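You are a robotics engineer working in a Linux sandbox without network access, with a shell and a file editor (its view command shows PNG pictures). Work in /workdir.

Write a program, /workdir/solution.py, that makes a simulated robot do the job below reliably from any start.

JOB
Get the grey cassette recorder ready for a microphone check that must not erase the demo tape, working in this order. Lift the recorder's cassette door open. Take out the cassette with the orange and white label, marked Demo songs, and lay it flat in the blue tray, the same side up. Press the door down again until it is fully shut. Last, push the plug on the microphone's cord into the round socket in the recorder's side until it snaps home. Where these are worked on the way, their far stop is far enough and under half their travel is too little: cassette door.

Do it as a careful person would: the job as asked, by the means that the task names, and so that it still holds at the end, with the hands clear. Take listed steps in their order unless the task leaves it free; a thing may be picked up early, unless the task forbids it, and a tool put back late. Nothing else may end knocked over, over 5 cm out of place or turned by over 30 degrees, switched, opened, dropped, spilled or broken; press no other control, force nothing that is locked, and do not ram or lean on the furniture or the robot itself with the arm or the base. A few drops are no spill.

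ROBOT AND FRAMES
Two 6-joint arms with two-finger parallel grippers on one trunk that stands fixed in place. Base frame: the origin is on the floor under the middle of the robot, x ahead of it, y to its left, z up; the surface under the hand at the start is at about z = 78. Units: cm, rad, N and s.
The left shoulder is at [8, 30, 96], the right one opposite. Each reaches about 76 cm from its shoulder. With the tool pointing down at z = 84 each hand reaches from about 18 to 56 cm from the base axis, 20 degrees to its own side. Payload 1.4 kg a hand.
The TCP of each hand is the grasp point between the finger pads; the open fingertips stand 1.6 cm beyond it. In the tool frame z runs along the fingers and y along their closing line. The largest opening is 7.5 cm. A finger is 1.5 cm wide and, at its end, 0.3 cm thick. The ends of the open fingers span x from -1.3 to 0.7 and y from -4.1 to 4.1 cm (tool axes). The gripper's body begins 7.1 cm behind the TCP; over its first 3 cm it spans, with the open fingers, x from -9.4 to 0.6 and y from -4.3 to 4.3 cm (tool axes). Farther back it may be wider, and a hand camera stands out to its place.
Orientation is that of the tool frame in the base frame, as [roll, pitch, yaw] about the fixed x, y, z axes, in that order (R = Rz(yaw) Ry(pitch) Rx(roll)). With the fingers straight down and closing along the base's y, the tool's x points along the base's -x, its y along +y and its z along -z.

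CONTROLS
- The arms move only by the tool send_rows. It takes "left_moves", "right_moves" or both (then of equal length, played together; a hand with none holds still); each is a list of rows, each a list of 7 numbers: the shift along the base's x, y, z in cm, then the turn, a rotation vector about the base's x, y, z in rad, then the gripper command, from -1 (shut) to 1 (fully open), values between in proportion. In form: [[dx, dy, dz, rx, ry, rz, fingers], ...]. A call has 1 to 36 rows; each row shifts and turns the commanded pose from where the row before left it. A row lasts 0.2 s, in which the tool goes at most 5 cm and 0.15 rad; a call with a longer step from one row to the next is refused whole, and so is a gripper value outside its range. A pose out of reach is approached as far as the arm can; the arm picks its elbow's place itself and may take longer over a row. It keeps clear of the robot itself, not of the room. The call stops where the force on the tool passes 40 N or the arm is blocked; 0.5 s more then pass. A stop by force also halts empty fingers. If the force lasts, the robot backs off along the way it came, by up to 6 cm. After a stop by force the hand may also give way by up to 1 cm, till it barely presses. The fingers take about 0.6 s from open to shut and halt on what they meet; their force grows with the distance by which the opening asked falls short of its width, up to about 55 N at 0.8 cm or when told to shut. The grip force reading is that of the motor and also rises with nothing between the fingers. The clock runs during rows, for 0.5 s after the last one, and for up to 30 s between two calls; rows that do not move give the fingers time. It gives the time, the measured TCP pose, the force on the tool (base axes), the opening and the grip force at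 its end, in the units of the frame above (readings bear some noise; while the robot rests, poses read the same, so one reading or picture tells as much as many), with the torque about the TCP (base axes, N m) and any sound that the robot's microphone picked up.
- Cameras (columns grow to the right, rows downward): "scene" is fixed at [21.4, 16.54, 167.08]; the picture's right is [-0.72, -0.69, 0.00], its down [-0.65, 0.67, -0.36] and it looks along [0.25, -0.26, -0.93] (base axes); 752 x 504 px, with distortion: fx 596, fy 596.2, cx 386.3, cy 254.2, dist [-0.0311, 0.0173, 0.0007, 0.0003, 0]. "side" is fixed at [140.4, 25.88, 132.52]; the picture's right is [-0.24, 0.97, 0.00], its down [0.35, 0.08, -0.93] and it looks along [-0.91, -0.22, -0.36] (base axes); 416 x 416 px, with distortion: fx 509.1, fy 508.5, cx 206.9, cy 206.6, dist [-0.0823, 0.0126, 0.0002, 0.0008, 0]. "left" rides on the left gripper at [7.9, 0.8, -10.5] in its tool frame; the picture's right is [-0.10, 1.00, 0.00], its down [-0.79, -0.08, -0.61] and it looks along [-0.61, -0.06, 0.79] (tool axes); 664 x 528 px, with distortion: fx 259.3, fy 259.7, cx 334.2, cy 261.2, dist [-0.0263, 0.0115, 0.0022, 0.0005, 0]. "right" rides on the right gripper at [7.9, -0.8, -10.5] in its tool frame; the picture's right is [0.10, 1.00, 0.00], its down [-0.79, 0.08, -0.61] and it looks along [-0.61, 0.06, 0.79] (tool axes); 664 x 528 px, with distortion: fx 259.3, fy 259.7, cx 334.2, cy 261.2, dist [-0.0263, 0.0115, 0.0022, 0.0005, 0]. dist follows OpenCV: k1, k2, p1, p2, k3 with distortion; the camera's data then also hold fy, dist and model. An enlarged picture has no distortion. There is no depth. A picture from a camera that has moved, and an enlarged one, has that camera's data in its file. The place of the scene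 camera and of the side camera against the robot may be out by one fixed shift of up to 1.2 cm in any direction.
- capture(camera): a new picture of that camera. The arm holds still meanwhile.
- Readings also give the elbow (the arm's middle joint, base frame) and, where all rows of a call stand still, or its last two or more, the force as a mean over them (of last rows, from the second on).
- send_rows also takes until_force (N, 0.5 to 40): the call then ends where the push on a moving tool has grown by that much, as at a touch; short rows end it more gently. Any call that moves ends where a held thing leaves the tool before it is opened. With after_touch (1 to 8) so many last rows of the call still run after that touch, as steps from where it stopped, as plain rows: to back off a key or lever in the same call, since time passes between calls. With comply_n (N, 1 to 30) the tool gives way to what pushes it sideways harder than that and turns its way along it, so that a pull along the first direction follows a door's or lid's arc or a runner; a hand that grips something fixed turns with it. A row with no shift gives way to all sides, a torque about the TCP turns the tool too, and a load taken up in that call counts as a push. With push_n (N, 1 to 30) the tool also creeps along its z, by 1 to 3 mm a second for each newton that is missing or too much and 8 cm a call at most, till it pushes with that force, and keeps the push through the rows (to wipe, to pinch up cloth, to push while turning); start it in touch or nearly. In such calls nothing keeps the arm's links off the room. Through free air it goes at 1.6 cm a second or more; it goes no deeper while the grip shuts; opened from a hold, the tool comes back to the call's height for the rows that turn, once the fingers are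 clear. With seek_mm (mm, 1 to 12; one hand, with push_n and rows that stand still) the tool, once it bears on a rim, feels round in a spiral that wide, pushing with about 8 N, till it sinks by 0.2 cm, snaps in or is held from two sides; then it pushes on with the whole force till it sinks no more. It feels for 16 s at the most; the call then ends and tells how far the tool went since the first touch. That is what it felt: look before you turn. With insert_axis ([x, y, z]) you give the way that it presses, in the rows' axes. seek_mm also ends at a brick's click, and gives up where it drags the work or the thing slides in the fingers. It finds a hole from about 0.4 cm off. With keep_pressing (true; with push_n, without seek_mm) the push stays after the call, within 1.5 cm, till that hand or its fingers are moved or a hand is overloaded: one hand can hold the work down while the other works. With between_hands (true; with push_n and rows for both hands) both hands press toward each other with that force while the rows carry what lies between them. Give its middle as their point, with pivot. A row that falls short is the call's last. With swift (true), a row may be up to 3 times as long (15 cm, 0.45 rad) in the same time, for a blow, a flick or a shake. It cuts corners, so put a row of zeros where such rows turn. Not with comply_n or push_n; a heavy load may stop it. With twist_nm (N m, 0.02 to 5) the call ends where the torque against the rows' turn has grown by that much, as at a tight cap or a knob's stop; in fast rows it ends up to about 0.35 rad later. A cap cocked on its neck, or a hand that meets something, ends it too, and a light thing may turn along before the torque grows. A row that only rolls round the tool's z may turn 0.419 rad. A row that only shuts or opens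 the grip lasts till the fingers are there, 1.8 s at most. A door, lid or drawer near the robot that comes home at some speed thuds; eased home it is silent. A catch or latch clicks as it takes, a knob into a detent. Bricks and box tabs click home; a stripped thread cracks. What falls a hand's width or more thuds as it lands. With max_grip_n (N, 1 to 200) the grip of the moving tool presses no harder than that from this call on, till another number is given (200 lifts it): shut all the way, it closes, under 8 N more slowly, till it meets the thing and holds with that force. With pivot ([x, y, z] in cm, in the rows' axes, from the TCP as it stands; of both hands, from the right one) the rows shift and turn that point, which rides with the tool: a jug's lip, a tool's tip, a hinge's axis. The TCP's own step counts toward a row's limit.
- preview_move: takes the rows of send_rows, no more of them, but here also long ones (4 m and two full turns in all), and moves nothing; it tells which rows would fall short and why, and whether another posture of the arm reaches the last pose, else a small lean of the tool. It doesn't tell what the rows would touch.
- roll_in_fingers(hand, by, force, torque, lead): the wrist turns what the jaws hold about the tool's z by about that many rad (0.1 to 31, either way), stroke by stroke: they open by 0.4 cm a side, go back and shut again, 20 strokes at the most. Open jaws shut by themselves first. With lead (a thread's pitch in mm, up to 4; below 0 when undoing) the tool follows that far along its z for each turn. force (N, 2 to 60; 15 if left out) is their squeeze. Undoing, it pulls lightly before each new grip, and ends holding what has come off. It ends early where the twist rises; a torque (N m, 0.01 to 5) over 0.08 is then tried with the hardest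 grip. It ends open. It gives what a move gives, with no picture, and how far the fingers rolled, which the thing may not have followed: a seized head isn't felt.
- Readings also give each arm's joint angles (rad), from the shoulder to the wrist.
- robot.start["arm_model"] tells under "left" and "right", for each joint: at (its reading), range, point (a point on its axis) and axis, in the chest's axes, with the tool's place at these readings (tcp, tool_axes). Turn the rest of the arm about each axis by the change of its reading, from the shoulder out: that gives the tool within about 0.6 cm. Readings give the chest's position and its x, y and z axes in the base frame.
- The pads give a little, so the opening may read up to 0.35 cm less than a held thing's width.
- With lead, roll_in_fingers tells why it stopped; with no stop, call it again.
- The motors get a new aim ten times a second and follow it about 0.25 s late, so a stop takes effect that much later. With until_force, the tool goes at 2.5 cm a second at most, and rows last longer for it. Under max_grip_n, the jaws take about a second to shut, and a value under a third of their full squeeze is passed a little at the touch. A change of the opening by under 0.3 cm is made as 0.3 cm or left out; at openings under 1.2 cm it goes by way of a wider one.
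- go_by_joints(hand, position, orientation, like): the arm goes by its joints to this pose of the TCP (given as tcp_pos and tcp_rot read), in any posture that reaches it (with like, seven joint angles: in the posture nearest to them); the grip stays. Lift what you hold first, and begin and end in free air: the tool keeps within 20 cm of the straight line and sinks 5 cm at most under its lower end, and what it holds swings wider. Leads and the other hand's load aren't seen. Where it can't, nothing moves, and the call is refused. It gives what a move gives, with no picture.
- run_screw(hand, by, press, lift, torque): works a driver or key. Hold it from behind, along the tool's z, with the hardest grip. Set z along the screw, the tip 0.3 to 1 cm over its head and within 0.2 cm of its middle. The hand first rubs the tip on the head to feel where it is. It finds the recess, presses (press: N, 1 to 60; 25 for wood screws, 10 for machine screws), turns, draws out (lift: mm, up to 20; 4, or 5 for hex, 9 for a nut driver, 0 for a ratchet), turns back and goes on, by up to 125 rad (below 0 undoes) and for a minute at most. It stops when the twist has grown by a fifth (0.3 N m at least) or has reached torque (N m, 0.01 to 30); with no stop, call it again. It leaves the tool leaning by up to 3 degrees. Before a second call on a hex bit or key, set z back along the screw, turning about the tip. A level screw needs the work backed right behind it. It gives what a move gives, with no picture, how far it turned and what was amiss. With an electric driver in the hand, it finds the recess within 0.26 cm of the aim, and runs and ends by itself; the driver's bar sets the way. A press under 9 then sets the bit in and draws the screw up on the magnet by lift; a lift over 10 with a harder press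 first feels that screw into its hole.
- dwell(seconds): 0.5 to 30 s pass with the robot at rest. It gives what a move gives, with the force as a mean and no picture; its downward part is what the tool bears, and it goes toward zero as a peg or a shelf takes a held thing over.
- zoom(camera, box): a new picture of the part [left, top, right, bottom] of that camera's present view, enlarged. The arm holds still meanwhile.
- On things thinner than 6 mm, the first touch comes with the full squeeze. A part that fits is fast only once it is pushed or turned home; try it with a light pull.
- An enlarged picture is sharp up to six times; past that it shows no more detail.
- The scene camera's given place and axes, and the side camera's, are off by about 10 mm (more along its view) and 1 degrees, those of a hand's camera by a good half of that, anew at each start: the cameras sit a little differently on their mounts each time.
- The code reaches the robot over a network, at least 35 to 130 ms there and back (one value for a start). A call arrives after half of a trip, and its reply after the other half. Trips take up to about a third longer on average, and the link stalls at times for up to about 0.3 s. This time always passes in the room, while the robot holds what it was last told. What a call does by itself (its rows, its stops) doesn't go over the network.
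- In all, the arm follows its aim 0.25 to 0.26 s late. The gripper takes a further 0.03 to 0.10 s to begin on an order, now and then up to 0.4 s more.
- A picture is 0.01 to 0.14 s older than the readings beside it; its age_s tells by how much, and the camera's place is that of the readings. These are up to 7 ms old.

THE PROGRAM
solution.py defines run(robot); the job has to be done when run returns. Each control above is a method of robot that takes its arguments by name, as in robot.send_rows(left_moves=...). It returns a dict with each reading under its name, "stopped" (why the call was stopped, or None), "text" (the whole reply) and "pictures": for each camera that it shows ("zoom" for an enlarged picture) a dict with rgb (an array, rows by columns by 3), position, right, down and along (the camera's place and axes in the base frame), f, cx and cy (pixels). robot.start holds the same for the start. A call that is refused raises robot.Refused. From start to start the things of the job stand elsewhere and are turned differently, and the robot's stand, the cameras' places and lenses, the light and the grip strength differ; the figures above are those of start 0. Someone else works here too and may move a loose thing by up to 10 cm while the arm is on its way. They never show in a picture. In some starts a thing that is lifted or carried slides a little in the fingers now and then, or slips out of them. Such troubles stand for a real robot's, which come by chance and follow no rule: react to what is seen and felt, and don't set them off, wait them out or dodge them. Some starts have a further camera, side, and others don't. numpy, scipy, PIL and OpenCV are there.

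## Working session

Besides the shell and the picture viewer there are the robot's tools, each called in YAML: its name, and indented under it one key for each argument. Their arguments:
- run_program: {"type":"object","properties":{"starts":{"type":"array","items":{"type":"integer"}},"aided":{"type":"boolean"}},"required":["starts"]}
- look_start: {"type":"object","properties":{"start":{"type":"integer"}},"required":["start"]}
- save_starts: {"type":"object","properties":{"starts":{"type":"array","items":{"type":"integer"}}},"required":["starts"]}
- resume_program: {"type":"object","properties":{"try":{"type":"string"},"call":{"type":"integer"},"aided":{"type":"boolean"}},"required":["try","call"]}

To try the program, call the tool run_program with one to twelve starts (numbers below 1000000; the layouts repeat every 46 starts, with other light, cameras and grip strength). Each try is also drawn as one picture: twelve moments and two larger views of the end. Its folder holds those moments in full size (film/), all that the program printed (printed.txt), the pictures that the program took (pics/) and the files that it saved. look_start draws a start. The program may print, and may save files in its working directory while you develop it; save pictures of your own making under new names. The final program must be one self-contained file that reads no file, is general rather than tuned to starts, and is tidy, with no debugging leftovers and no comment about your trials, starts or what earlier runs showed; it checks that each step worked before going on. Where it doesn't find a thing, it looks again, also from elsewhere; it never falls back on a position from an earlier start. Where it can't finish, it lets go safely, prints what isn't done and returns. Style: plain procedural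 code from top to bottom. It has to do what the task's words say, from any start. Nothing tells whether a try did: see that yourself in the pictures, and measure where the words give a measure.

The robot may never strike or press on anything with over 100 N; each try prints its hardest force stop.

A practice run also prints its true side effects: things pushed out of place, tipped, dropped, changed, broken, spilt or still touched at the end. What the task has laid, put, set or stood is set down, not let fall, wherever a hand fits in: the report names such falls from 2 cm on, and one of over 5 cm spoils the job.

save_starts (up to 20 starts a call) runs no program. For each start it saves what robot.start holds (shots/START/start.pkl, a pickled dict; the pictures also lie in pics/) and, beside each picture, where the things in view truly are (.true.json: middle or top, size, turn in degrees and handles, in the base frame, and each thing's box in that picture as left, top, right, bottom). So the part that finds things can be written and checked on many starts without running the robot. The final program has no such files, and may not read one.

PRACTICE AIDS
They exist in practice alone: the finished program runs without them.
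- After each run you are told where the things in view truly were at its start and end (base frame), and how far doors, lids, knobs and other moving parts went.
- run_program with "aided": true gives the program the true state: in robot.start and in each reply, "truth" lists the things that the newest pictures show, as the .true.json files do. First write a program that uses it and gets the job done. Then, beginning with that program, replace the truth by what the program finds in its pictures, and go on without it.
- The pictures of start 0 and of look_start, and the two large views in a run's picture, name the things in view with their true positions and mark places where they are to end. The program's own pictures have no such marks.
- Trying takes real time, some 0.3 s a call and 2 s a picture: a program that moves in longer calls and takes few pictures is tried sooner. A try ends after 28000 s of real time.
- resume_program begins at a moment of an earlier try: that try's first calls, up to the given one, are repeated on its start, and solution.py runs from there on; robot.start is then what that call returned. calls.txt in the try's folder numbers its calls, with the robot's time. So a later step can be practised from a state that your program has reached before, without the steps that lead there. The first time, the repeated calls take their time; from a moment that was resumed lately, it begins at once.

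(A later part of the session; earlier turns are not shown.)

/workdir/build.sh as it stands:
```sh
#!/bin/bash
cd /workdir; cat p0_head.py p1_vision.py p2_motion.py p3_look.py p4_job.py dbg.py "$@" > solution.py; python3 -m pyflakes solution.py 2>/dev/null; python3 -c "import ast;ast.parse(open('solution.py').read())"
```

```bash
cd /workdir; cat p1_vision.py
```

```text
# ---------------------------------------------------------------- poses

def frame(position=(0, 0, 0), rotvec=(0, 0, 0)):
    """A 4x4 pose from a position and a rotation vector."""
    pose = np.eye(4)
    pose[:3, :3] = Rotation.from_rotvec(rotvec).as_matrix()
    pose[:3, 3] = position
    return pose


def apply(pose, points):
    return np.asarray(points, float) @ pose[:3, :3].T + pose[:3, 3]


def yaw_of(pose):
    return np.arctan2(pose[1, 0], pose[0, 0])


def wrap(angle, period=2 * np.pi):
    return (angle + period / 2) % period - period / 2


def varied(pose, pivot, twists):
    """The pose moved by each twist (shift, then turn), given in the frame pivot."""
    moves = np.tile(np.eye(4), (len(twists), 1, 1))
    moves[:, :3, :3] = Rotation.from_rotvec(twists[:, 3:]).as_matrix()
    moves[:, :3, 3] = twists[:, :3]
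    return pivot @ moves @ inv(pivot) @ pose


# ---------------------------------------------------------------- fitting models to pictures

def make_view(picture):
    """An undistorted picture with its camera's pose."""
    f, centre = picture["f"], np.array([picture["cx"], picture["cy"]])
    image = np.ascontiguousarray(picture["rgb"])
    if picture.get("dist") is not None:
        lens = np.array([[f, 0, centre[0]], [0, picture.get("fy", f), centre[1]], [0, 0, 1]])
        square = lens.copy()
        square[1, 1] = f
        image = cv2.undistort(image, lens, np.array(picture["dist"], float), None, square)
    pose = np.eye(4)
    axes = np.column_stack([picture["right"], picture["down"], picture["along"]])
    pose[:3, :3] = Rotation.from_matrix(axes).as_matrix()
    pose[:3, 3] = picture["position"]
    free = np.zeros(image.shape[:2], np.uint8)
    free[3:-3, 3:-3] = 1
    return {"image": image.astype(np.float32), "f": f, "centre": centre, "pose": pose, "free": free}


def project(view, points):
    local = (points - view["pose"][:3, 3]) @ view["pose"][:3, :3]
    return view["centre"] + view["f"] * local[..., :2] / np.maximum(local[..., 2:], 0.5)


def on_level(view, pixels, z):
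    """Where the rays through these pixels meet the height z."""
    rays = np.c_[(pixels - view["centre"]) / view["f"], np.ones(len(pixels))] @ view["pose"][:3, :3].T
    eye = view["pose"][:3, 3]
    return eye + rays * (z - eye[2]) / np.minimum(rays[:, 2:], -1e-6)


def sample(image, pixels):
    pixels = np.asarray(pixels, np.float32)
    return cv2.remap(image, pixels[..., 0], pixels[..., 1], cv2.INTER_LINEAR)


def outline(view, parts, pose, spacing=5.0):
    """Points on the visible outlines of a model's parts, in the model's frame:
    their places, directions along the outline and the tints expected inside."""
    eye = apply(inv(pose), view["pose"][:3, 3])
    points, tangents, tints, owners = [], [], [], []
    for index, (middle, half, radius, tint) in enumerate(parts):
        if tint is None:
            continue
        middle, half = np.array(middle, float), np.array(half, float)
        for axis in range(3):
            a, b = (axis + 1) % 3, (axis + 2) % 3
            for sign_a, sign_b in ((1, 1), (1, -1), (-1, 1), (-1, -1)):
                sees_a = sign_a * (eye[a] - middle[a]) > half[a]
                sees_b = sign_b * (eye[b] - middle[b]) > half[b]
                if sees_a == sees_b or half[axis] == 0:
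                    continue
                side = np.zeros(3)
                side[[a, b]] = sign_a, sign_b
                along, centre = np.eye(3)[axis], middle + side * half
                outward = np.cross(along, centre - eye)
                length = 2 * half[axis] * view["f"] * norm(outward) / norm(centre - eye) ** 2
                count = int(min(length / spacing + 0.5, 60))
                if outward @ side < 0:
                    along, outward = -along, -outward
                steps = ((np.arange(count) + 0.5) / max(count, 1) * 2 - 1) * half[axis]
                points.append(centre + radius * outward / norm(outward) + steps[:, None] * along)
                tangents += [along] * count
                tints += [tint] * count
                owners += [index] * count
    if not owners:
        return np.zeros((0, 3)), np.zeros((0, 3)), np.zeros((0, 3))
    points, owners = np.vstack(points), np.array(owners)
    middles = np.array([part[0] for part in parts], float)
    halves = np.array([np.add(part[1], 0.8 * part[2]) for part in parts])
    rays = (eye - points)[:, None] + 1e-9
    first = (middles - halves - points[:, None]) / rays
    second = (middles + halves - points[:, None]) / rays
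    enter = np.maximum(np.minimum(first, second).max(2), 0)
    leave = np.minimum(np.maximum(first, second).min(2), 1)
    hidden = (leave - enter) * norm(rays, axis=2) > 0.25
    hidden[np.arange(len(points)), owners] = False
    shown = ~hidden.any(1)
    return points[shown], np.array(tangents)[shown], np.array(tints, float)[shown]


def rod_outline(view, rods, pose):
    """The outline of rods that lie along the model's x axis, in the form that outline gives."""
    eye = apply(inv(pose), view["pose"][:3, 3])
    axis = np.array([1.0, 0, 0])
    toward = np.array([0, eye[1], eye[2]]) / norm(eye[1:])
    aside = np.cross(axis, toward)
    points, outwards, tangents, tints = [], [], [], []
    for start, end, radius, tint, ends in rods:
        for side in (aside, -aside):
            for x in np.arange(start + 0.15, end - 0.1, 0.15):
                points.append(x * axis + radius * side)
                outwards.append(side)
                tangents.append(axis)
        for sign in ends:
            x = end if sign > 0 else start
            rim = -toward if sign * (eye[0] - x) > 0 else toward
            for angle in (-0.9, -0.7, 0.7, 0.9) if radius > 0.5 else (-0.6, -0.3, 0, 0.3, 0.6):
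                points.append(x * axis + radius * (np.cos(angle) * rim + np.sin(angle) * aside))
                outwards.append(sign * axis)
                tangents.append(np.cos(angle) * aside - np.sin(angle) * rim)
        tints += [tint] * (len(points) - len(tints))
    points, tangents = np.array(points), np.array(tangents)
    flip = np.sign((np.cross(tangents, points - eye) * outwards).sum(1))
    return points, tangents * flip[:, None], np.array(tints)


def plug_outline(view, pose):
    return rod_outline(view, PLUG, pose)


def pin_outline(view, pose):
    return rod_outline(view, PIN, pose)


def socket_outline(*_):
    """The dark hole and the bright six-sided nut around it, in the recorder's frame."""
    angles = radians(np.arange(5, 360, 10))
    flats = angles - wrap(angles, np.pi / 3)
    radii = np.r_[np.full(36, 0.3), 0.52 / np.cos(angles - flats)]
    angles, facing = np.r_[angles, angles], np.r_[angles, flats]
    points = SOCKET + radii[:, None] * np.c_[np.zeros(72), np.cos(angles), np.sin(angles)]
    return points, np.c_[np.zeros(72), -np.sin(facing), np.cos(facing)], np.repeat([DARK, LIGHT], 36, axis=0)


def finger_outline(width):
    """The outline of both fingers at this opening, in the tool frame."""
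    points, tangents = [], []
    for side in (1, -1):
        line = (np.array(FINGER) + [0, width / 2, 0]) * [1, side, 1]
        for a, b, count in zip(line[:-1], line[1:], FINGER_POINTS):
            points += list(a + (b - a) * (np.arange(count)[:, None] + 0.5) / count)
            tangents += [side * (b - a) / norm(b - a)] * count
    return np.array(points), np.array(tangents), np.tile(DARK, (len(points), 1))


def edge_pixels(view, edges, poses):
    """Pixels and outward unit normals of outline points under one pose or many."""
    points, tangents, _ = edges
    turn = np.swapaxes(poses[..., :3, :3], -1, -2)
    world = points @ turn + poses[..., None, :3, 3]
    pixels = project(view, world)
    along = project(view, world + 0.01 * tangents @ turn) - pixels
    along /= norm(along, axis=-1, keepdims=True) + 1e-12
    return pixels, np.stack([along[..., 1], -along[..., 0]], -1)


def rate_poses(view, edges, poses, blur):
    """How well the picture's edges, blurred, agree with the outline under each pose."""
    key = ("slopes", blur)
    if key not in view:
        soft = cv2.GaussianBlur(view["image"], (0, 0), blur)
        scale = blur * view["free"][..., None] / (soft.mean(2, keepdims=True) + 15)
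        view[key] = [np.gradient(soft, axis=axis).astype(np.float32) * scale.astype(np.float32) for axis in (1, 0)]
    tints = edges[2]
    pixels, normals = edge_pixels(view, edges, poses)
    across = [(sample(slope, pixels) * tints).sum(-1) for slope in view[key]]
    inward = -(across[0] * normals[..., 0] + across[1] * normals[..., 1])
    sideways = np.abs(across[0] * normals[..., 1] - across[1] * normals[..., 0])
    return np.tanh((inward - sideways).clip(0) / 0.12).mean(-1)


def match_edges(view, edges, pose, reach):
    """For each outline point, the offset to the best edge along its normal, and that edge's strength."""
    tints = edges[2]
    pixels, normals = edge_pixels(view, edges, pose)
    if "linear" not in view:
        view["linear"] = cv2.GaussianBlur(view["image"] ** 2, (0, 0), 0.7)
    offsets = np.arange(-reach - 2, reach + 2.1, 0.5)
    line = pixels[:, None] + offsets[:, None] * normals[:, None]
    along = normals[:, None, ::-1] * [1.5, -1.5]
    light = sum(sample(view["linear"], line + k * along) for k in (-1, 0, 1)) / 3
    profile = (light * tints[:, None]).sum(-1)
    slope = profile[:, :-4] - profile[:, 4:]
    level = np.sqrt(light[:, :-4].mean(-1) + light[:, 4:].mean(-1))
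    inner = (slope / (level + 20) ** 2)[:, 1:-1]
    offsets = offsets[2:-2]
    peaks = (slope[:, 1:-1] >= slope[:, :-2]) & (slope[:, 1:-1] > slope[:, 2:]) & (np.abs(offsets[1:-1]) <= reach)
    merit = peaks * np.tanh(inner / 0.3) * np.exp(-0.5 * (offsets[1:-1] / reach) ** 2)
    best, row = merit.argmax(1) + 1, np.arange(len(pixels))
    before, peak, after = slope[row, best - 1], slope[row, best], slope[row, best + 1]
    offset = offsets[best] + 0.25 * (after - before) / np.maximum(2 * peak - before - after, 1e-6)
    free = sample(view["free"], pixels[None])[0] > 0
    strength = np.where(merit.max(1) > 0.03, np.tanh(inner[row, best - 1] / 0.1), 0) * free
    return np.where(strength > 0, offset, 0), strength, free


def outline_slopes(view, edges, pose, pivot, twist):
    """How far each outline point moves across the outline per unit of each twist."""
    steps = np.vstack([np.zeros(6), 1e-4 * np.eye(6)])
    pixels, normals = edge_pixels(view, edges, varied(pose, pivot, twist + steps))
    return ((pixels[1:] - pixels[0]) * normals[0]).sum(-1).T / 1e-4


def refine(view, shape, pose, pivot, slack, twist, reaches=(6, 4, 3, 2, 2, 2)):
    """Pull the outline onto the picture's edges. Returns the twist, the summed
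    support of the outline's points and their number in view."""
    slack = np.asarray(slack, float)
    support, count = 0.0, 0
    for reach in reaches:
        here = varied(pose, pivot, twist[None])[0]
        edges = shape(view, here)
        if len(edges[0]) < 6:
            return twist, 0.0, 0
        offset, strength, free = match_edges(view, edges, here, reach)
        jacobian = outline_slopes(view, edges, pose, pivot, twist) * slack
        current = twist / np.where(slack > 0, slack, np.inf)
        change = np.zeros(6)
        for _ in range(4):
            rest = offset - jacobian @ change
            weight = strength / (1 + (rest / (0.35 * reach)) ** 2) / 4
            change = np.linalg.solve((jacobian.T * weight) @ jacobian + np.eye(6),
                                     (jacobian.T * weight) @ offset - current)
        twist = twist + change * slack
        support, count = (strength * np.exp(-0.5 * rest ** 2)).sum(), free.sum()
    return twist, support, count


def distinct(points, spacing, count):
    """The indices of the first points that keep this spacing from one another."""
    left, chosen = np.ones(len(points), bool), []
    while left.any() and len(chosen) < count:
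        chosen.append(left.argmax())
        left &= norm(points - points[chosen[-1]], axis=1) > spacing
    return chosen


def fit(view, model, pose, pivot, slack, search=3000):
    """The pose of a model near a guess. slack is the guess's spread in the six twists
    about pivot. Returns the pose and the share of its outline that was found."""
    slack = np.asarray(slack, float)
    shape = model if callable(model) else lambda view, at: outline(view, model, at)
    starts = [np.zeros(6)]
    edges = shape(view, pose)
    random = np.random.default_rng(0)
    near = np.abs(edge_pixels(view, edges, pose)[0] - np.array(view["free"].shape[::-1]) / 2).max(1) < 400
    some = random.permutation(np.flatnonzero(near))[:200]
    if search and len(some) > 6:
        edges = [column[some] for column in edges]
        slopes = outline_slopes(view, edges, pose, pivot, np.zeros(6)) * slack
        stiffness = slopes.T @ slopes / len(slopes)
        measure = np.linalg.cholesky(stiffness + 1e-6 * np.eye(6))
        twists = 1.2 * random.normal(size=(4 * search, 6))
        coarse = [blur for blur in (12, 8, 6, 4) if blur < max(np.sqrt(np.trace(stiffness)) / 5, 5)]
        for blur, count in [(blur, 40) for blur in coarse] + [(3, 30), (3, 20), (2, 15), (2, 10), (1.5, 8)]:
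            rating = np.concatenate([rate_poses(view, edges, varied(pose, pivot, batch * slack), blur)
                                     for batch in np.array_split(twists, len(twists) // 400 + 1)])
            twists = twists[np.argsort(0.001 * (twists ** 2).sum(1) - rating)]
            best = twists[distinct(twists @ measure, 0.9 * blur, count)]
            spread = inv(stiffness / (0.55 * blur) ** 2 + 2 * np.eye(6))
            noise = random.multivariate_normal(np.zeros(6), spread, search) * random.uniform(0.3, 1.2, (search, 1))
            twists = np.vstack([best, best[np.arange(search) % len(best)] + noise])
        starts += list(best * slack)
    results = [refine(view, shape, pose, pivot, slack, start) for start in starts]
    twist, support, count = max(results, key=lambda r: r[1] / (r[2] + 30) - 0.002 * norm(r[0] / (slack + 1e-9)) ** 2)
    return varied(pose, pivot, twist[None])[0], support / (count + 10)


def blobs(view, mask, z, smallest, largest):
    """Middles, at height z, of the mask's patches whose area (cm2) is in range, largest first."""
    _, _, stats, middles = cv2.connectedComponentsWithStats(mask.astype(np.uint8))
    spots = on_level(view, middles[1:], z)
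    areas = stats[1:, cv2.CC_STAT_AREA] * (norm(spots - view["pose"][:3, 3], axis=1) / view["f"]) ** 2
    return [spots[i] for i in np.argsort(-areas) if smallest < areas[i] < largest]


def best_fit(view, model, spots, anchor, spread):
    """The best level pose of a model, turned any way, whose anchor point lies near one of the spots."""
    best = None, 0.0
    for spot in spots:
        pose, _ = fit(view, model, frame(spot - anchor), frame(spot), (spread, spread, 0, 0, 0, 3.0), search=2000)
        found = fit(view, model, pose, pose, (0.5, 0.5, 0.5, 0.01, 0.01, 0.05), search=200)
        best = max(best, found, key=lambda result: result[1])
        if best[1] > 0.62:
            break
    return best


def colours(view):
    """Red, green and blue, each relative to the picture's brightness around it."""
    soft = cv2.GaussianBlur(view["image"], (0, 0), 1.0) + 8
    return np.moveaxis(soft / soft.mean(2, keepdims=True), 2, 0)


def find_recorder(view):
    red, green, blue = colours(view)
    keys = blobs(view, (red - green > 0.4) & (green - blue < 0.35 * (red - green)), DESK + 5.6, 0.8, 12)
    return best_fit(view, RECORDER + DOOR, keys[:8], np.array([-5.1, -10.54, 5.6]), 0.4)


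def door_pose(angle):
    """The pose of the door's model when it stands open by angle."""
    return things["recorder"] @ frame(HINGE, (-angle, 0, 0)) @ frame(-np.array(HINGE))


def door_is_shut():
    return things["door"] < radians(2.5)


def find_door_angle(views):
    angles = radians(np.arange(0, 103))
    support = np.zeros(len(angles))
    for view in views:
        for index, angle in enumerate(angles):
            edges = outline(view, DOOR, door_pose(angle))
            offset, strength, free = match_edges(view, edges, door_pose(angle), 4)
            support[index] += (strength * np.exp(-0.5 * (offset / 2) ** 2)).sum() / (free.sum() + 30)
    note("angle", None, None, support.max(), int(support.argmax()), (support[::8] * 100).astype(int))
    return angles[support.argmax()]


def surface_height(spots):
    """The height of what a thing would rest on at these spots."""
    x, y, _ = apply(inv(things["recorder"]), spots).T
    on_door = door_is_shut() & (abs(x) < 6) & (-7.2 < y) & (y < 2.6)
    return DESK + 5.0 * ((abs(x) < 7.5) & (abs(y) < 12.5)) + on_door


def find_cassette(view):
    """The label has an orange band with a dark window in it, and a white strip beside it."""
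    red, green, _ = colours(view)
    layers = np.dstack([red - green, np.log(cv2.GaussianBlur(view["image"].mean(2), (0, 0), 1.0) + 10)])
    spots = WORK_AREA + np.mgrid[-28:35:0.4, -38:38:0.4, 0:1].reshape(3, -1).T
    spots[:, 2] = surface_height(spots) + 0.45
    band = [(x, y, 0.45) for x in (-3.2, 3.2) for y in (-0.5, 0.85)]
    marks = np.array(band + [(x, 2.1, 0.45) for x in (-3.5, -2, 2, 3.5)] + [(-0.9, 0.2, 0.45), (0.9, 0.2, 0.45)])
    turns, ratings = [frame(rotvec=(0, 0, yaw)) for yaw in radians(np.arange(0, 360, 8))], []
    for turn in turns:
        redness, light = sample(layers, project(view, spots[:, None] + apply(turn, marks))).T
        orange = np.sort(redness[:4], 0)[:2].mean(0) - np.maximum(redness[4:8].max(0), redness[8:].mean(0))
        ratings.append(np.minimum(2 * orange, light[4:8].min(0) - light[8:].max(0)))
    order = np.argsort(-np.max(ratings, 0))[:400]
    guesses = [frame(spots[i]) @ turns[np.argmax(ratings, 0)[i]] for i in order[distinct(spots[order], 2.0, 4)]]
    fits = [fit(view, CASSETTE, pose, pose, (0.5, 0.4, 0.4, 0.02, 0.02, 0.1), search=400) for pose in guesses]
    return max(fits, key=lambda result: result[1])


def find_tray(view):
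    red, _, blue = colours(view)
    size = max(3, int(view["f"] / 60) | 1)
    spots = []
    for blueness in (0.15, 0.0):
        mask = cv2.morphologyEx((blue - red > blueness).astype(np.uint8), cv2.MORPH_OPEN, np.ones((size, size)))
        spots += blobs(view, mask, DESK + 1, 20, 160)[:4]
    return best_fit(view, TRAY, spots, np.array([0, 0, 1.0]), 1.5)


def find_plug(view):
    """The plug is a dark barrel with wood on both sides and a bright grey pin at one end."""
    grey = view["image"].mean(2)
    red, _, blue = colours(view)
    scale = view["f"] / max(1.1 * (view["pose"][2, 3] - DESK), 20)
    disc = lambda size: cv2.getStructuringElement(cv2.MORPH_ELLIPSE, (int(size * scale) | 1,) * 2)
    dark = np.log((cv2.morphologyEx(grey, cv2.MORPH_CLOSE, disc(2.5)) + 10) / (cv2.dilate(grey, disc(0.5)) + 10))
    dark = cv2.GaussianBlur(dark.clip(0), (0, 0), 0.8 * scale)
    peaks = (dark == cv2.dilate(dark, disc(1.0))) & (dark > 0.1) & (view["free"] > 0)
    spots = on_level(view, np.argwhere(peaks)[:, ::-1], DESK + 0.6)
    turns = np.array([frame(rotvec=(0, 0, yaw)) @ frame((x, y, 0)) for yaw in np.arange(0, 6.28, 0.06)
                      for x in (-0.4, 0.1, 0.6) for y in (-0.2, 0, 0.2)])
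    lines = [((-1.3, 0), (1.3, 0)), ((2.4, 0), (3.7, 0)), ((-1.5, 1.3), (3.5, 1.1)), ((-1.5, -1.3), (3.5, -1.1))]
    points = np.c_[np.vstack([np.linspace(*line, 8) for line in lines]), np.zeros(32)]
    points = points @ np.swapaxes(turns[:, :3, :3], 1, 2) + turns[:, None, :3, 3]
    layers, guesses = np.dstack([np.log(grey + 10), red - blue]), []
    for spot in spots[norm(spots - WORK_AREA, axis=1) < 40]:
        values = sample(layers, project(view, spot + points)).reshape(-1, 4, 8, 2).mean(2)
        light, warmth = values[..., 0], values[..., 1]
        rating = np.minimum(light[:, 1:].min(1) - light[:, 0], 2 * (warmth[:, 2:].min(1) - warmth[:, :2].max(1)))
        guesses.append((rating.max(), frame(spot) @ turns[rating.argmax()]))
    guesses = sorted((guess for guess in guesses if guess[0] > 0.1), key=lambda guess: -guess[0])[:3]
    fits = [fit(view, plug_outline, pose, pose, (0.4, 0.2, 0, 0, 0, 0.08), search=200) for _, pose in guesses]
    return max(fits, key=lambda result: result[1], default=(None, 0.0))


MODELS = {"cassette": CASSETTE, "tray": TRAY, "plug": plug_outline}
FINDERS = {"cassette": find_cassette, "tray": find_tray, "plug": find_plug}
```

```bash
cd /workdir; cat p3_look.py; cat lg.py; cat mkres.py; ls runs runs/015*
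```

```text
# ---------------------------------------------------------------- looking

def hide(view, corners):
    """Mark what lies behind the hull of these points as not free."""
    view.setdefault("hidden", []).append(apply(inv(view["pose"]), corners))
    hull = cv2.convexHull(project(view, corners).astype(np.int32))
    cv2.fillConvexPoly(view["free"], hull, 0)
    cv2.polylines(view["free"], [hull], True, 0, 5)


def hide_hand(view):
    """Hide what the camera's own gripper and its load cover."""
    hand = view["camera"]
    finger = np.array(FINGER + [(0.9, 2.6, -6.5), (-6.0, 0, -6.5), (0.9, 0, -6.5)]) + [0, now[hand + "_width"] / 2, 0]
    body = [(x, y, -6.5) for x in (1.0, -9.4) for y in (-6, 6)] + [(1.0, -6, -14), (1.0, 6, -14)]
    for corners in (finger, finger * [1, -1, 1], body):
        hide(view, apply(hand_pose(hand), corners))


def take_view(robot, camera):
    view = make_view(robot.capture(camera=camera)["pictures"][camera])
    view["camera"] = camera
    if camera in arms:
        view["pose"] = hand_pose(camera) @ arms[camera]["mount"] @ inv(read_pose(camera)) @ view["pose"]
        hide_hand(view)
    else:
        view["pose"] = things["scene camera"] @ view["pose"]
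    return view


def enlarged(robot, view, spot, radius):
    """A sharper view of what lies within radius of the spot."""
    size = np.array(view["free"].shape[::-1])
    half = size / 2 * np.clip(2 * radius * view["f"] / norm(spot - view["pose"][:3, 3]) / size[1], 1 / 6, 0.95)
    middle = np.clip(project(view, spot), half + 1, size - half - 1)
    box = [int(value) for value in np.r_[middle - half, middle + half]]
    close = make_view(robot.zoom(camera=view["camera"], box=box)["pictures"]["zoom"])
    close.update(camera=view["camera"], pose=view["pose"])
    for corners in view.get("hidden", []):
        hide(close, apply(view["pose"], corners))
    return close


def calibrate_camera(robot, hand):
    """Find how the hand's camera sits against its open fingers."""
    for nudge in ((0, 0, 0), (4, 0, 3), (0, -np.sign(SHOULDERS[hand][1]) * 6, 0), (-6, 0, 0)):
        shift(robot, hand, nudge)
        tool = hand_pose(hand)
        view = enlarged(robot, take_view(robot, hand), apply(tool, (0, 0, -1)), 5.0)
        view["free"][3:-3, 3:-3] = 1
        fingers = finger_outline(now[hand + "_width"])
        seen, support = fit(view, lambda *_: fingers, tool, view["pose"], (0.35, 0.35, 0.65, 0.008, 0.008, 0.008))
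        note("fingers", view, seen, support)
        if support > 0.65:
            arms[hand]["mount"] = inv(seen) @ tool @ arms[hand]["mount"]
            return
    raise Unfinished(f"the {hand} camera doesn't make out its fingers")


def levelled(pose, z):
    return frame((pose[0, 3], pose[1, 3], z), (0, 0, yaw_of(pose)))


def recorder_model():
    return RECORDER + DOOR * int(door_is_shut())


def lookouts(robot):
    """Views of the desk: from above with the arms aside, then from the hands at several places."""
    go_home(robot)
    yield take_view(robot, "scene")
    middle = things["recorder"][:3, 3] if "recorder" in things else WORK_AREA
    for hand, offset in (("left", (0, -2)), ("right", (-12, -12)), ("right", (0, -26)), ("right", (0, -2)),
                         ("left", (-16, 0)), ("left", (-12, -12))):
        way = middle[:2] + offset - SHOULDERS[hand][:2]
        spot = SHOULDERS[hand][:2] + way / norm(way) * np.clip(norm(way) - 10, 28, 50)
        reach_out(robot, hand, tool_pose((*spot, DESK + 17), np.arctan2(way[1], way[0]), radians(30)), OPENING)
        yield look(robot, hand) if "recorder" in things else take_view(robot, hand)


def survey_recorder(robot):
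    """Find the recorder. Seen from above, it also tells the scene camera's true height and tilt."""
    things.pop("recorder", None)
    for view in lookouts(robot):
        pose, support = find_recorder(view)
        if support > 0.25:
            view = enlarged(robot, view, apply(pose, (0, 0, 5)), 16)
            pose, support = fit(view, recorder_model(), pose, pose, (0.6, 0.6, 0.7, 0.012, 0.012, 0.06))
            note("recorder", view, pose, support)
        if support > 0.4:
            things["recorder"] = levelled(pose, DESK)
            if view["camera"] == "scene":
                things["scene camera"] = things["recorder"] @ inv(pose) @ things["scene camera"]
            return
    raise Unfinished("the recorder is nowhere to be seen")


def look(robot, hand, doubt=1.0):
    """A view from the hand's camera, which also tells from the recorder where the hand truly is."""
    view = take_view(robot, hand)
    slack = doubt * np.array([1.0, 1.0, 1.0, 0.04, 0.04, 0.04])
    seen, support = fit(view, recorder_model(), things["recorder"], frame(hand_pose(hand)[:3, 3]), slack)
    note("look", view, seen, support, gap(hand_pose(hand), things["recorder"] @ inv(seen) @ hand_pose(hand)))
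    view["placed"] = support > SURE["recorder"]
    if view["placed"]:
        correct_hand(hand, view, things["recorder"] @ inv(seen))
    return view


def recognise(robot, view, name):
    """Look for a thing in a view, first where it was last seen. Tells whether it is found, and else forgets it."""
    pose, support = things.pop(name, None), 0.0
    loose = 0.0 if name == "plug" else 0.4 if view.get("placed") else 1.0
    slack = np.array([1.0, 1.0, loose, 0.04 * loose, 0.04 * loose, 0.07])
    if pose is not None:
        pose, support = fit(view, MODELS[name], pose, pose, slack, search=1000)
    if support < SURE[name] + 0.1:
        pose, support = max((pose, support), FINDERS[name](view), key=lambda result: result[1])
    if support > 0.25:
        view = enlarged(robot, view, pose[:3, 3], 7.5)
        pose, support = fit(view, MODELS[name], pose, pose, slack * [0.3, 0.3, 1, 1, 1, 0.5], search=400)
    note(name, view, pose, support)
    if support > SURE[name]:
        things[name] = pose
    return name in things


def locate(robot, name):
    if name not in things and not any(recognise(robot, view, name) for view in lookouts(robot)):
        raise Unfinished(f"the {name} is nowhere to be seen")


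def sight(robot, hand, name):
    """From well above a thing, see where it lies now. Tells whether that is about where it was thought to be."""
    expected = things[name]
    if not recognise(robot, look(robot, hand), name):
        return False
    change = gap(expected, things[name])
    return norm(change[:3]) < 2.0 and norm(change[3:]) < 0.2


def home_in(robot, hand, name, view=None):
    """From close by, correct the hand's place against a thing. Tells whether the thing is still there."""
    view = view or take_view(robot, hand)
    slack = (0.35, 0.35, 0, 0, 0, 0.02) if name == "plug" else (0.35, 0.35, 0.3, 0.012, 0.012, 0.02)
    seen, support = fit(view, MODELS[name], things[name], things[name], slack, search=1000)
    note(name + " near", view, seen, support, gap(seen, things[name]))
    if support < SURE[name] - 0.05:
        return False
    correct_hand(hand, view, things[name] @ inv(seen))
    return True


def free_spots(view):
    """Places on the bare desk that take the cassette and the fingers, each with its room to spare."""
    grid = np.stack(np.meshgrid(np.arange(25, 75, 0.25), np.arange(-35, 35, 0.25), DESK, indexing="ij"), -1)[:, :, 0]
    image = sample(view["image"], project(view, grid)) + 8
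    grey = image.mean(2)
    warmth = cv2.GaussianBlur((image[..., 0] - image[..., 2]) / grey, (0, 0), 1)
    wood = warmth > 0.45 * np.median(warmth[warmth > 0.25])
    wood &= grey > 0.45 * cv2.morphologyEx(grey, cv2.MORPH_CLOSE, np.ones((9, 9)))
    fits = cv2.erode(wood.astype(np.uint8), np.ones((41, 33)), borderValue=0)
    room = cv2.distanceTransform(fits, cv2.DIST_L2, 3)[::2, ::2] / 4
    return grid[::2, ::2][room > 0], room[room > 0]
from dev import *
def entries(run):
    f=open(sorted(glob.glob(f'runs/{run}*/**/log.pkl',recursive=True))[0],'rb');L=[]
    while True:
        try: e=pickle.load(f)
        except EOFError: return L
        if 'view' in e: e['view']['image']=e['view']['image'].astype(np.float32)
        L.append(e)
def fm(x):
    if isinstance(x,np.ndarray) and x.shape==(6,): return f'{x[:3]} {np.degrees(x[3:]).round(1)}'
    if isinstance(x,np.ndarray) and x.shape==(4,4): return f'{x[:3,3]} y{np.degrees(yaw_of(x)):.1f}'
    if isinstance(x,(float,np.floating)): return f'{x:.2f}'
    return str(x)
def line(i,e):
    n=e['now'];h=e.get('view',{}).get('camera','')
    fs=' '.join(f"{k[0]}:{n[k+'_width']:.2f}{n[k+'_contact_force']}" for k in('left','right') if '-f' in sys.argv)
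    return f"{i} t{n['t']} {e['tag']} {h} "+' '.join(fm(x) for x in (e['pose'],e['support'],*e['more']) if x is not None)+f" {fs} {n.get('stopped') or ''}"
def picture(i,e):
    v=e['view'];t=e['tag'].split()[0];P=e['pose'];it=[]
    M={'cassette':CASSETTE,'tray':TRAY,'plug':plug_outline,'look':RECORDER+DOOR,'recorder':RECORDER+DOOR,'door':DOOR,'socket':socket_outline,'pin':plug_outline}
    if P is not None and '-n' not in sys.argv:
        if t in M: it=[(M[t],P,(0,255,0))]
        if t=='fingers': it=[(lambda *_:finger_outline(e['now'][v['camera']+'_width']),P,(0,255,0))]
    if '-n' in sys.argv: v['free'][:]=1
    return draw(v,it,text=f"{i} {e['tag']}")
if __name__=='__main__':
    L=entries(sys.argv[1]);a=[x for x in sys.argv[2:] if x[0]!='-']
    if not a or ':' in a[0]:
        lo,hi=[int(x) if x else None for x in (a[0] if a else ':').split(':')]
        for i,e in list(enumerate(L))[lo:hi]: print(line(i,e))
    else: grid([picture(int(i),L[int(i)]) for i in a],2,'v/d.png')
# python3 mkres.py RUN idx "code": driver that restores my state at log entry idx; prints the call number
from lg import *
import base64,os
e=entries(sys.argv[1])[int(sys.argv[2])]
st=base64.b64encode(pickle.dumps((e['arms'],e['things']))).decode()
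body=sys.argv[3].replace(';;','\n    ')
open('er.py','w').write(f'''

def run(robot):
    import base64
    now.update(robot.start);a,t=pickle.loads(base64.b64decode("{st}"));arms.update(a);things.update(t)
    {body}
''')
os.system('./build.sh er.py')
d=sorted(glob.glob(f'runs/{sys.argv[1]}*'))[0]
c=[l.split() for l in open(d+'/calls.txt') if l[0].isdigit() and 'send_rows' in l]
print(d,[x[0] for x in c if abs(float(x[1])-e['now']['t'])<.11])
runs:
003_start0
004_start13
004_start22
005_start0
006_start0
007_start0
008_start13
009_start13
010_start13
011_start13
012_start13
013_start13
014_start13
015_start13
015_start23

runs/015_start13:
calls.txt
film
film.png
log.pkl
pics
printed.txt
solution.py

runs/015_start23:
calls.txt
film
film.png
log.pkl
pics
printed.txt
solution.py
```

```bash
cd /workdir; python3 lg.py 015_start13 15:62 -f | cut -c1-230; cat runs/015_start13/printed.txt | tail -5; head -5 runs/015_start13/calls.txt
```

```text
15 t55.0 look left [53.44 10.23 78.07] y0.1 0.69 [ 0.43 -0.41  0.11] [-0.8  0.2  0.1] l:6.88[-0.3, 0.8, -2.7] r:7.51[-0.1, -0.1, -0.1] 
16 t55.0 cassette left [38.59  2.34 78.49] y2.3 0.80 l:6.88[-0.3, 0.8, -2.7] r:7.51[-0.1, -0.1, -0.1] 
17 t55.0 STEP open the door   l:6.88[-0.3, 0.8, -2.7] r:7.51[-0.1, -0.1, -0.1] 
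18 t65.4 look right [53.96 10.13 78.31] y0.5 0.57 [-0.04 -0.64 -0.39] [ 0.9  0.7 -0.3] l:6.88[-3.4, -0.6, -1.4] r:3.04[-1.0, -1.8, 1.6] 
19 t70.0 look right [53.79  9.74 78.  ] y0.2 0.56 [ 0.01 -0.04  0.01] [-0.2 -0.  -0. ] l:6.88[-2.5, -1.3, -1.8] r:3.04[2.0, 1.1, 0.9] 
20 t76.7 glide  [-0.09  0.01  0.03] [-0.1  0.4  0.2] 0 l:6.88[-2.1, -2.1, -1.0] r:3.04[0.3, 1.8, 1.8] 
21 t84.5 glide  [-0.02  0.01  0.16] [ 0.4 -0.6 -0.4] 0 l:6.88[-2.8, -0.3, -1.8] r:3.04[-1.1, -1.6, 0.9] 
22 t90.9 MISS  right [-0.13 -0.05 -0.39] [-1.2  1.5  0.2] l:6.88[-2.4, -1.1, -0.6] r:3.04[1.7, 2.3, 0.1] 
23 t107.9 MISS  right [ 0.07 -0.24 -0.46] [ 0.2 -0.3 -0.1] l:6.88[-2.0, -0.9, -0.7] r:3.04[0.0, -0.4, -5.1] 
24 t112.1 MISS  right [-0.31 -0.47 -0.89] [-0.4  0.1 -0.1] l:6.88[-2.1, -0.6, -1.1] r:3.02[-3.4, -2.3, -0.9] 
25 t116.0 look right [53.75  9.63 78.19] y-0.4 0.65 [ 0.15 -0.01 -0.16] [-0.1  0.3  0.6] l:6.88[-0.8, 0.3, 0.1] r:3.04[3.0, 3.4, -0.4] 
26 t120.6 angle  1.06 58 [36 40 41 62 49 44 45 68 60 38 74 18 41] l:6.88[-0.1, -0.4, -0.9] r:3.04[-2.4, 2.8, 0.1] 
27 t120.6 door right [53.82  6.05 82.67] y0.2 l:6.88[-0.1, -0.4, -0.9] r:3.04[-2.4, 2.8, 0.1] 
28 t120.6 door scene [53.82  6.05 82.67] y0.2 l:6.88[-0.1, -0.4, -0.9] r:3.04[-2.4, 2.8, 0.1] 
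29 t120.6 recorder scene [53.82  9.69 77.97] y0.2 0.72 l:6.88[-0.1, -0.4, -0.9] r:3.04[-2.4, 2.8, 0.1] 
30 t120.6 STEP open the door   l:6.88[-0.1, -0.4, -0.9] r:3.04[-2.4, 2.8, 0.1] 
31 t129.7 look right [53.88  9.56 77.91] y0.3 0.55 [-0.2   0.06  0.04] [ 0.2 -0.3 -0.1] l:6.88[-0.9, -0.8, -0.3] r:3.04[-5.1, -5.2, -0.8] 
32 t132.2 look right [53.72  9.78 78.08] y0.1 0.62 [ 0.23 -0.11 -0.05] [0.  0.5 0.1] l:6.88[-0.6, -0.5, -0.5] r:3.04[-5.4, -5.0, 1.6] 
33 t138.2 glide  [-0.01  0.04  0.53] [ 0.6 -0.5  0.1] 0 l:6.88[-0.4, 0.1, -0.9] r:3.04[3.2, 4.0, -1.3] 
34 t143.6 glide  [ 0.56 -0.79 -1.07] [-1.7  1.2 -2. ] 0.70 l:6.88[-1.0, -0.7, -0.1] r:3.02[-8.7, -4.1, 5.1] 
35 t147.8 MISS  right [-0.73 -0.72 -1.61] [-1.6  1.3 -0.4] l:6.88[-1.2, -0.3, 0.0] r:3.01[-6.9, -4.3, 2.3] 
36 t152.0 MISS  right [-0.07 -0.81 -1.09] [-0.  -0.  -0.3] l:6.88[-0.4, -0.9, 0.1] r:3.01[-6.6, -2.8, 1.0] 
37 t155.3 MISS  right [ 0.07 -0.95 -0.62] [ 0.1 -0.4 -0.2] l:6.88[-0.9, -0.6, 0.1] r:2.99[-10.1, -4.5, 7.1] 
38 t159.1 MISS  right [-0.72  0.02 -0.52] [0.  0.4 0.4] l:6.88[-1.3, 0.2, 0.2] r:2.99[-7.2, -1.0, 4.5] 
39 t160.3 look right [53.83  9.73 78.04] y0.5 0.58 [-0.04 -0.01 -0.03] [ 0.   0.  -0.3] l:6.88[-0.9, -0.1, -0.1] r:3.04[4.3, 3.0, -3.2] 
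40 t165.6 angle  1.31 17 [ 51  66 117  69  56  46  39  33  33  35  67  17  41] l:6.88[-1.3, -0.9, 0.0] r:3.04[-6.1, 0.9, -2.9] 
41 t165.6 door right [53.82  8.16 78.95] y0.2 l:6.88[-1.3, -0.9, 0.0] r:3.04[-6.1, 0.9, -2.9] 
42 t165.6 door scene [53.82  8.16 78.95] y0.2 l:6.88[-1.3, -0.9, 0.0] r:3.04[-6.1, 0.9, -2.9] 
43 t165.6 recorder scene [53.88  9.7  77.98] y0.2 0.72 l:6.88[-1.3, -0.9, 0.0] r:3.04[-6.1, 0.9, -2.9] 
44 t165.6 STEP open the door   l:6.88[-1.3, -0.9, 0.0] r:3.04[-6.1, 0.9, -2.9] 
45 t175.2 look right [53.95  9.58 77.82] y0.2 0.57 [-0.19  0.12  0.14] [ 0.  -0.4 -0.1] l:6.88[-0.5, -0.9, 0.1] r:3.04[-5.6, -6.0, 0.2] 
46 t177.2 look right [53.82  9.8  77.99] y0.5 0.59 [ 0.1  -0.08  0.04] [-0.   0.4 -0.4] l:6.88[-1.2, 0.1, -0.2] r:3.04[-3.8, -2.6, 1.5] 
47 t183.9 glide  [ 0.06 -0.09  0.02] [ 0.2 -0.3  0.1] 0 l:6.88[-0.5, -1.7, -0.5] r:3.04[-0.2, 0.7, 3.4] 
48 t190.1 glide  [-0.02  0.1   0.08] [ 0.2 -0.4  0.1] 0 l:6.88[-0.6, 0.4, -0.4] r:3.04[-3.0, -0.1, 1.5] 
49 t204.4 MISS  right [-0.08  0.05 -0.36] [ 0.1 -0.4  0.1] l:6.88[-0.1, -0.3, -0.1] r:3.04[2.7, 2.0, -5.0] 
50 t208.4 MISS  right [-0.32 -0.3  -0.87] [-0.5  0.4 -0.1] l:6.88[-0.9, -0.8, 0.1] r:3.02[-1.7, -1.8, -1.9] 
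51 t211.6 look right [53.75  9.64 78.12] y-0.7 0.65 [ 0.11  0.01 -0.13] [-0.2 -0.2  0.8] l:6.88[0.5, 0.1, 0.3] r:3.04[5.6, 3.8, -1.5] 
52 t216.1 angle  1.00 63 [34 41 43 61 54 44 49 50 71 43 69 19 40] l:6.88[-0.8, -0.8, 0.1] r:3.04[-3.2, 1.9, -1.8] 
53 t216.1 door right [53.89  6.02 83.2 ] y0.2 l:6.88[-0.8, -0.8, 0.1] r:3.04[-3.2, 1.9, -1.8] 
54 t216.1 door scene [53.89  6.02 83.2 ] y0.2 l:6.88[-0.8, -0.8, 0.1] r:3.04[-3.2, 1.9, -1.8] 
55 t216.1 recorder scene [53.88  9.7  78.  ] y0.2 0.72 l:6.88[-0.8, -0.8, 0.1] r:3.04[-3.2, 1.9, -1.8] 
56 t216.1 STEP open the door   l:6.88[-0.8, -0.8, 0.1] r:3.04[-3.2, 1.9, -1.8] 
57 t225.2 look right [54.05  9.55 77.95] y0.3 0.57 [-0.32  0.15  0.01] [ 0.  -0.4 -0.1] l:6.88[-0.7, -0.8, 0.5] r:3.04[-3.9, -4.0, 1.0] 
58 t227.4 look right [53.7   9.81 77.99] y0.2 0.63 [ 0.28 -0.15  0.02] [ 0.2  0.4 -0. ] l:6.88[-0.7, -0.4, 0.3] r:3.04[-4.4, -4.0, 1.5] 
59 t233.2 MISS  right [0.36 0.02 0.29] [-0.6  0.8 -0. ] l:6.88[-0.8, -0.8, 1.3] r:3.04[-0.3, -1.9, 3.6] 
60 t236.2 glide  [-0.03 -0.09  0.4 ] [ 0.3 -0.2  0.1] 0 l:6.88[-0.1, -0.2, -0.5] r:3.02[0.7, 1.2, -3.6] 
61 t241.7 glide  [ 0.65 -0.66 -0.76] [-1.1  0.9 -1.7] 0.78 l:6.88[-1.0, 0.0, 0.1] r:3.02[-5.0, -0.1, 2.7] 
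Stopped: several attempts failed. Not done: plug the microphone in.
1 0.8 s send_rows
2 0.9 s capture
3 1.0 s zoom
4 2.4 s send_rows
5 2.5 s capture
```

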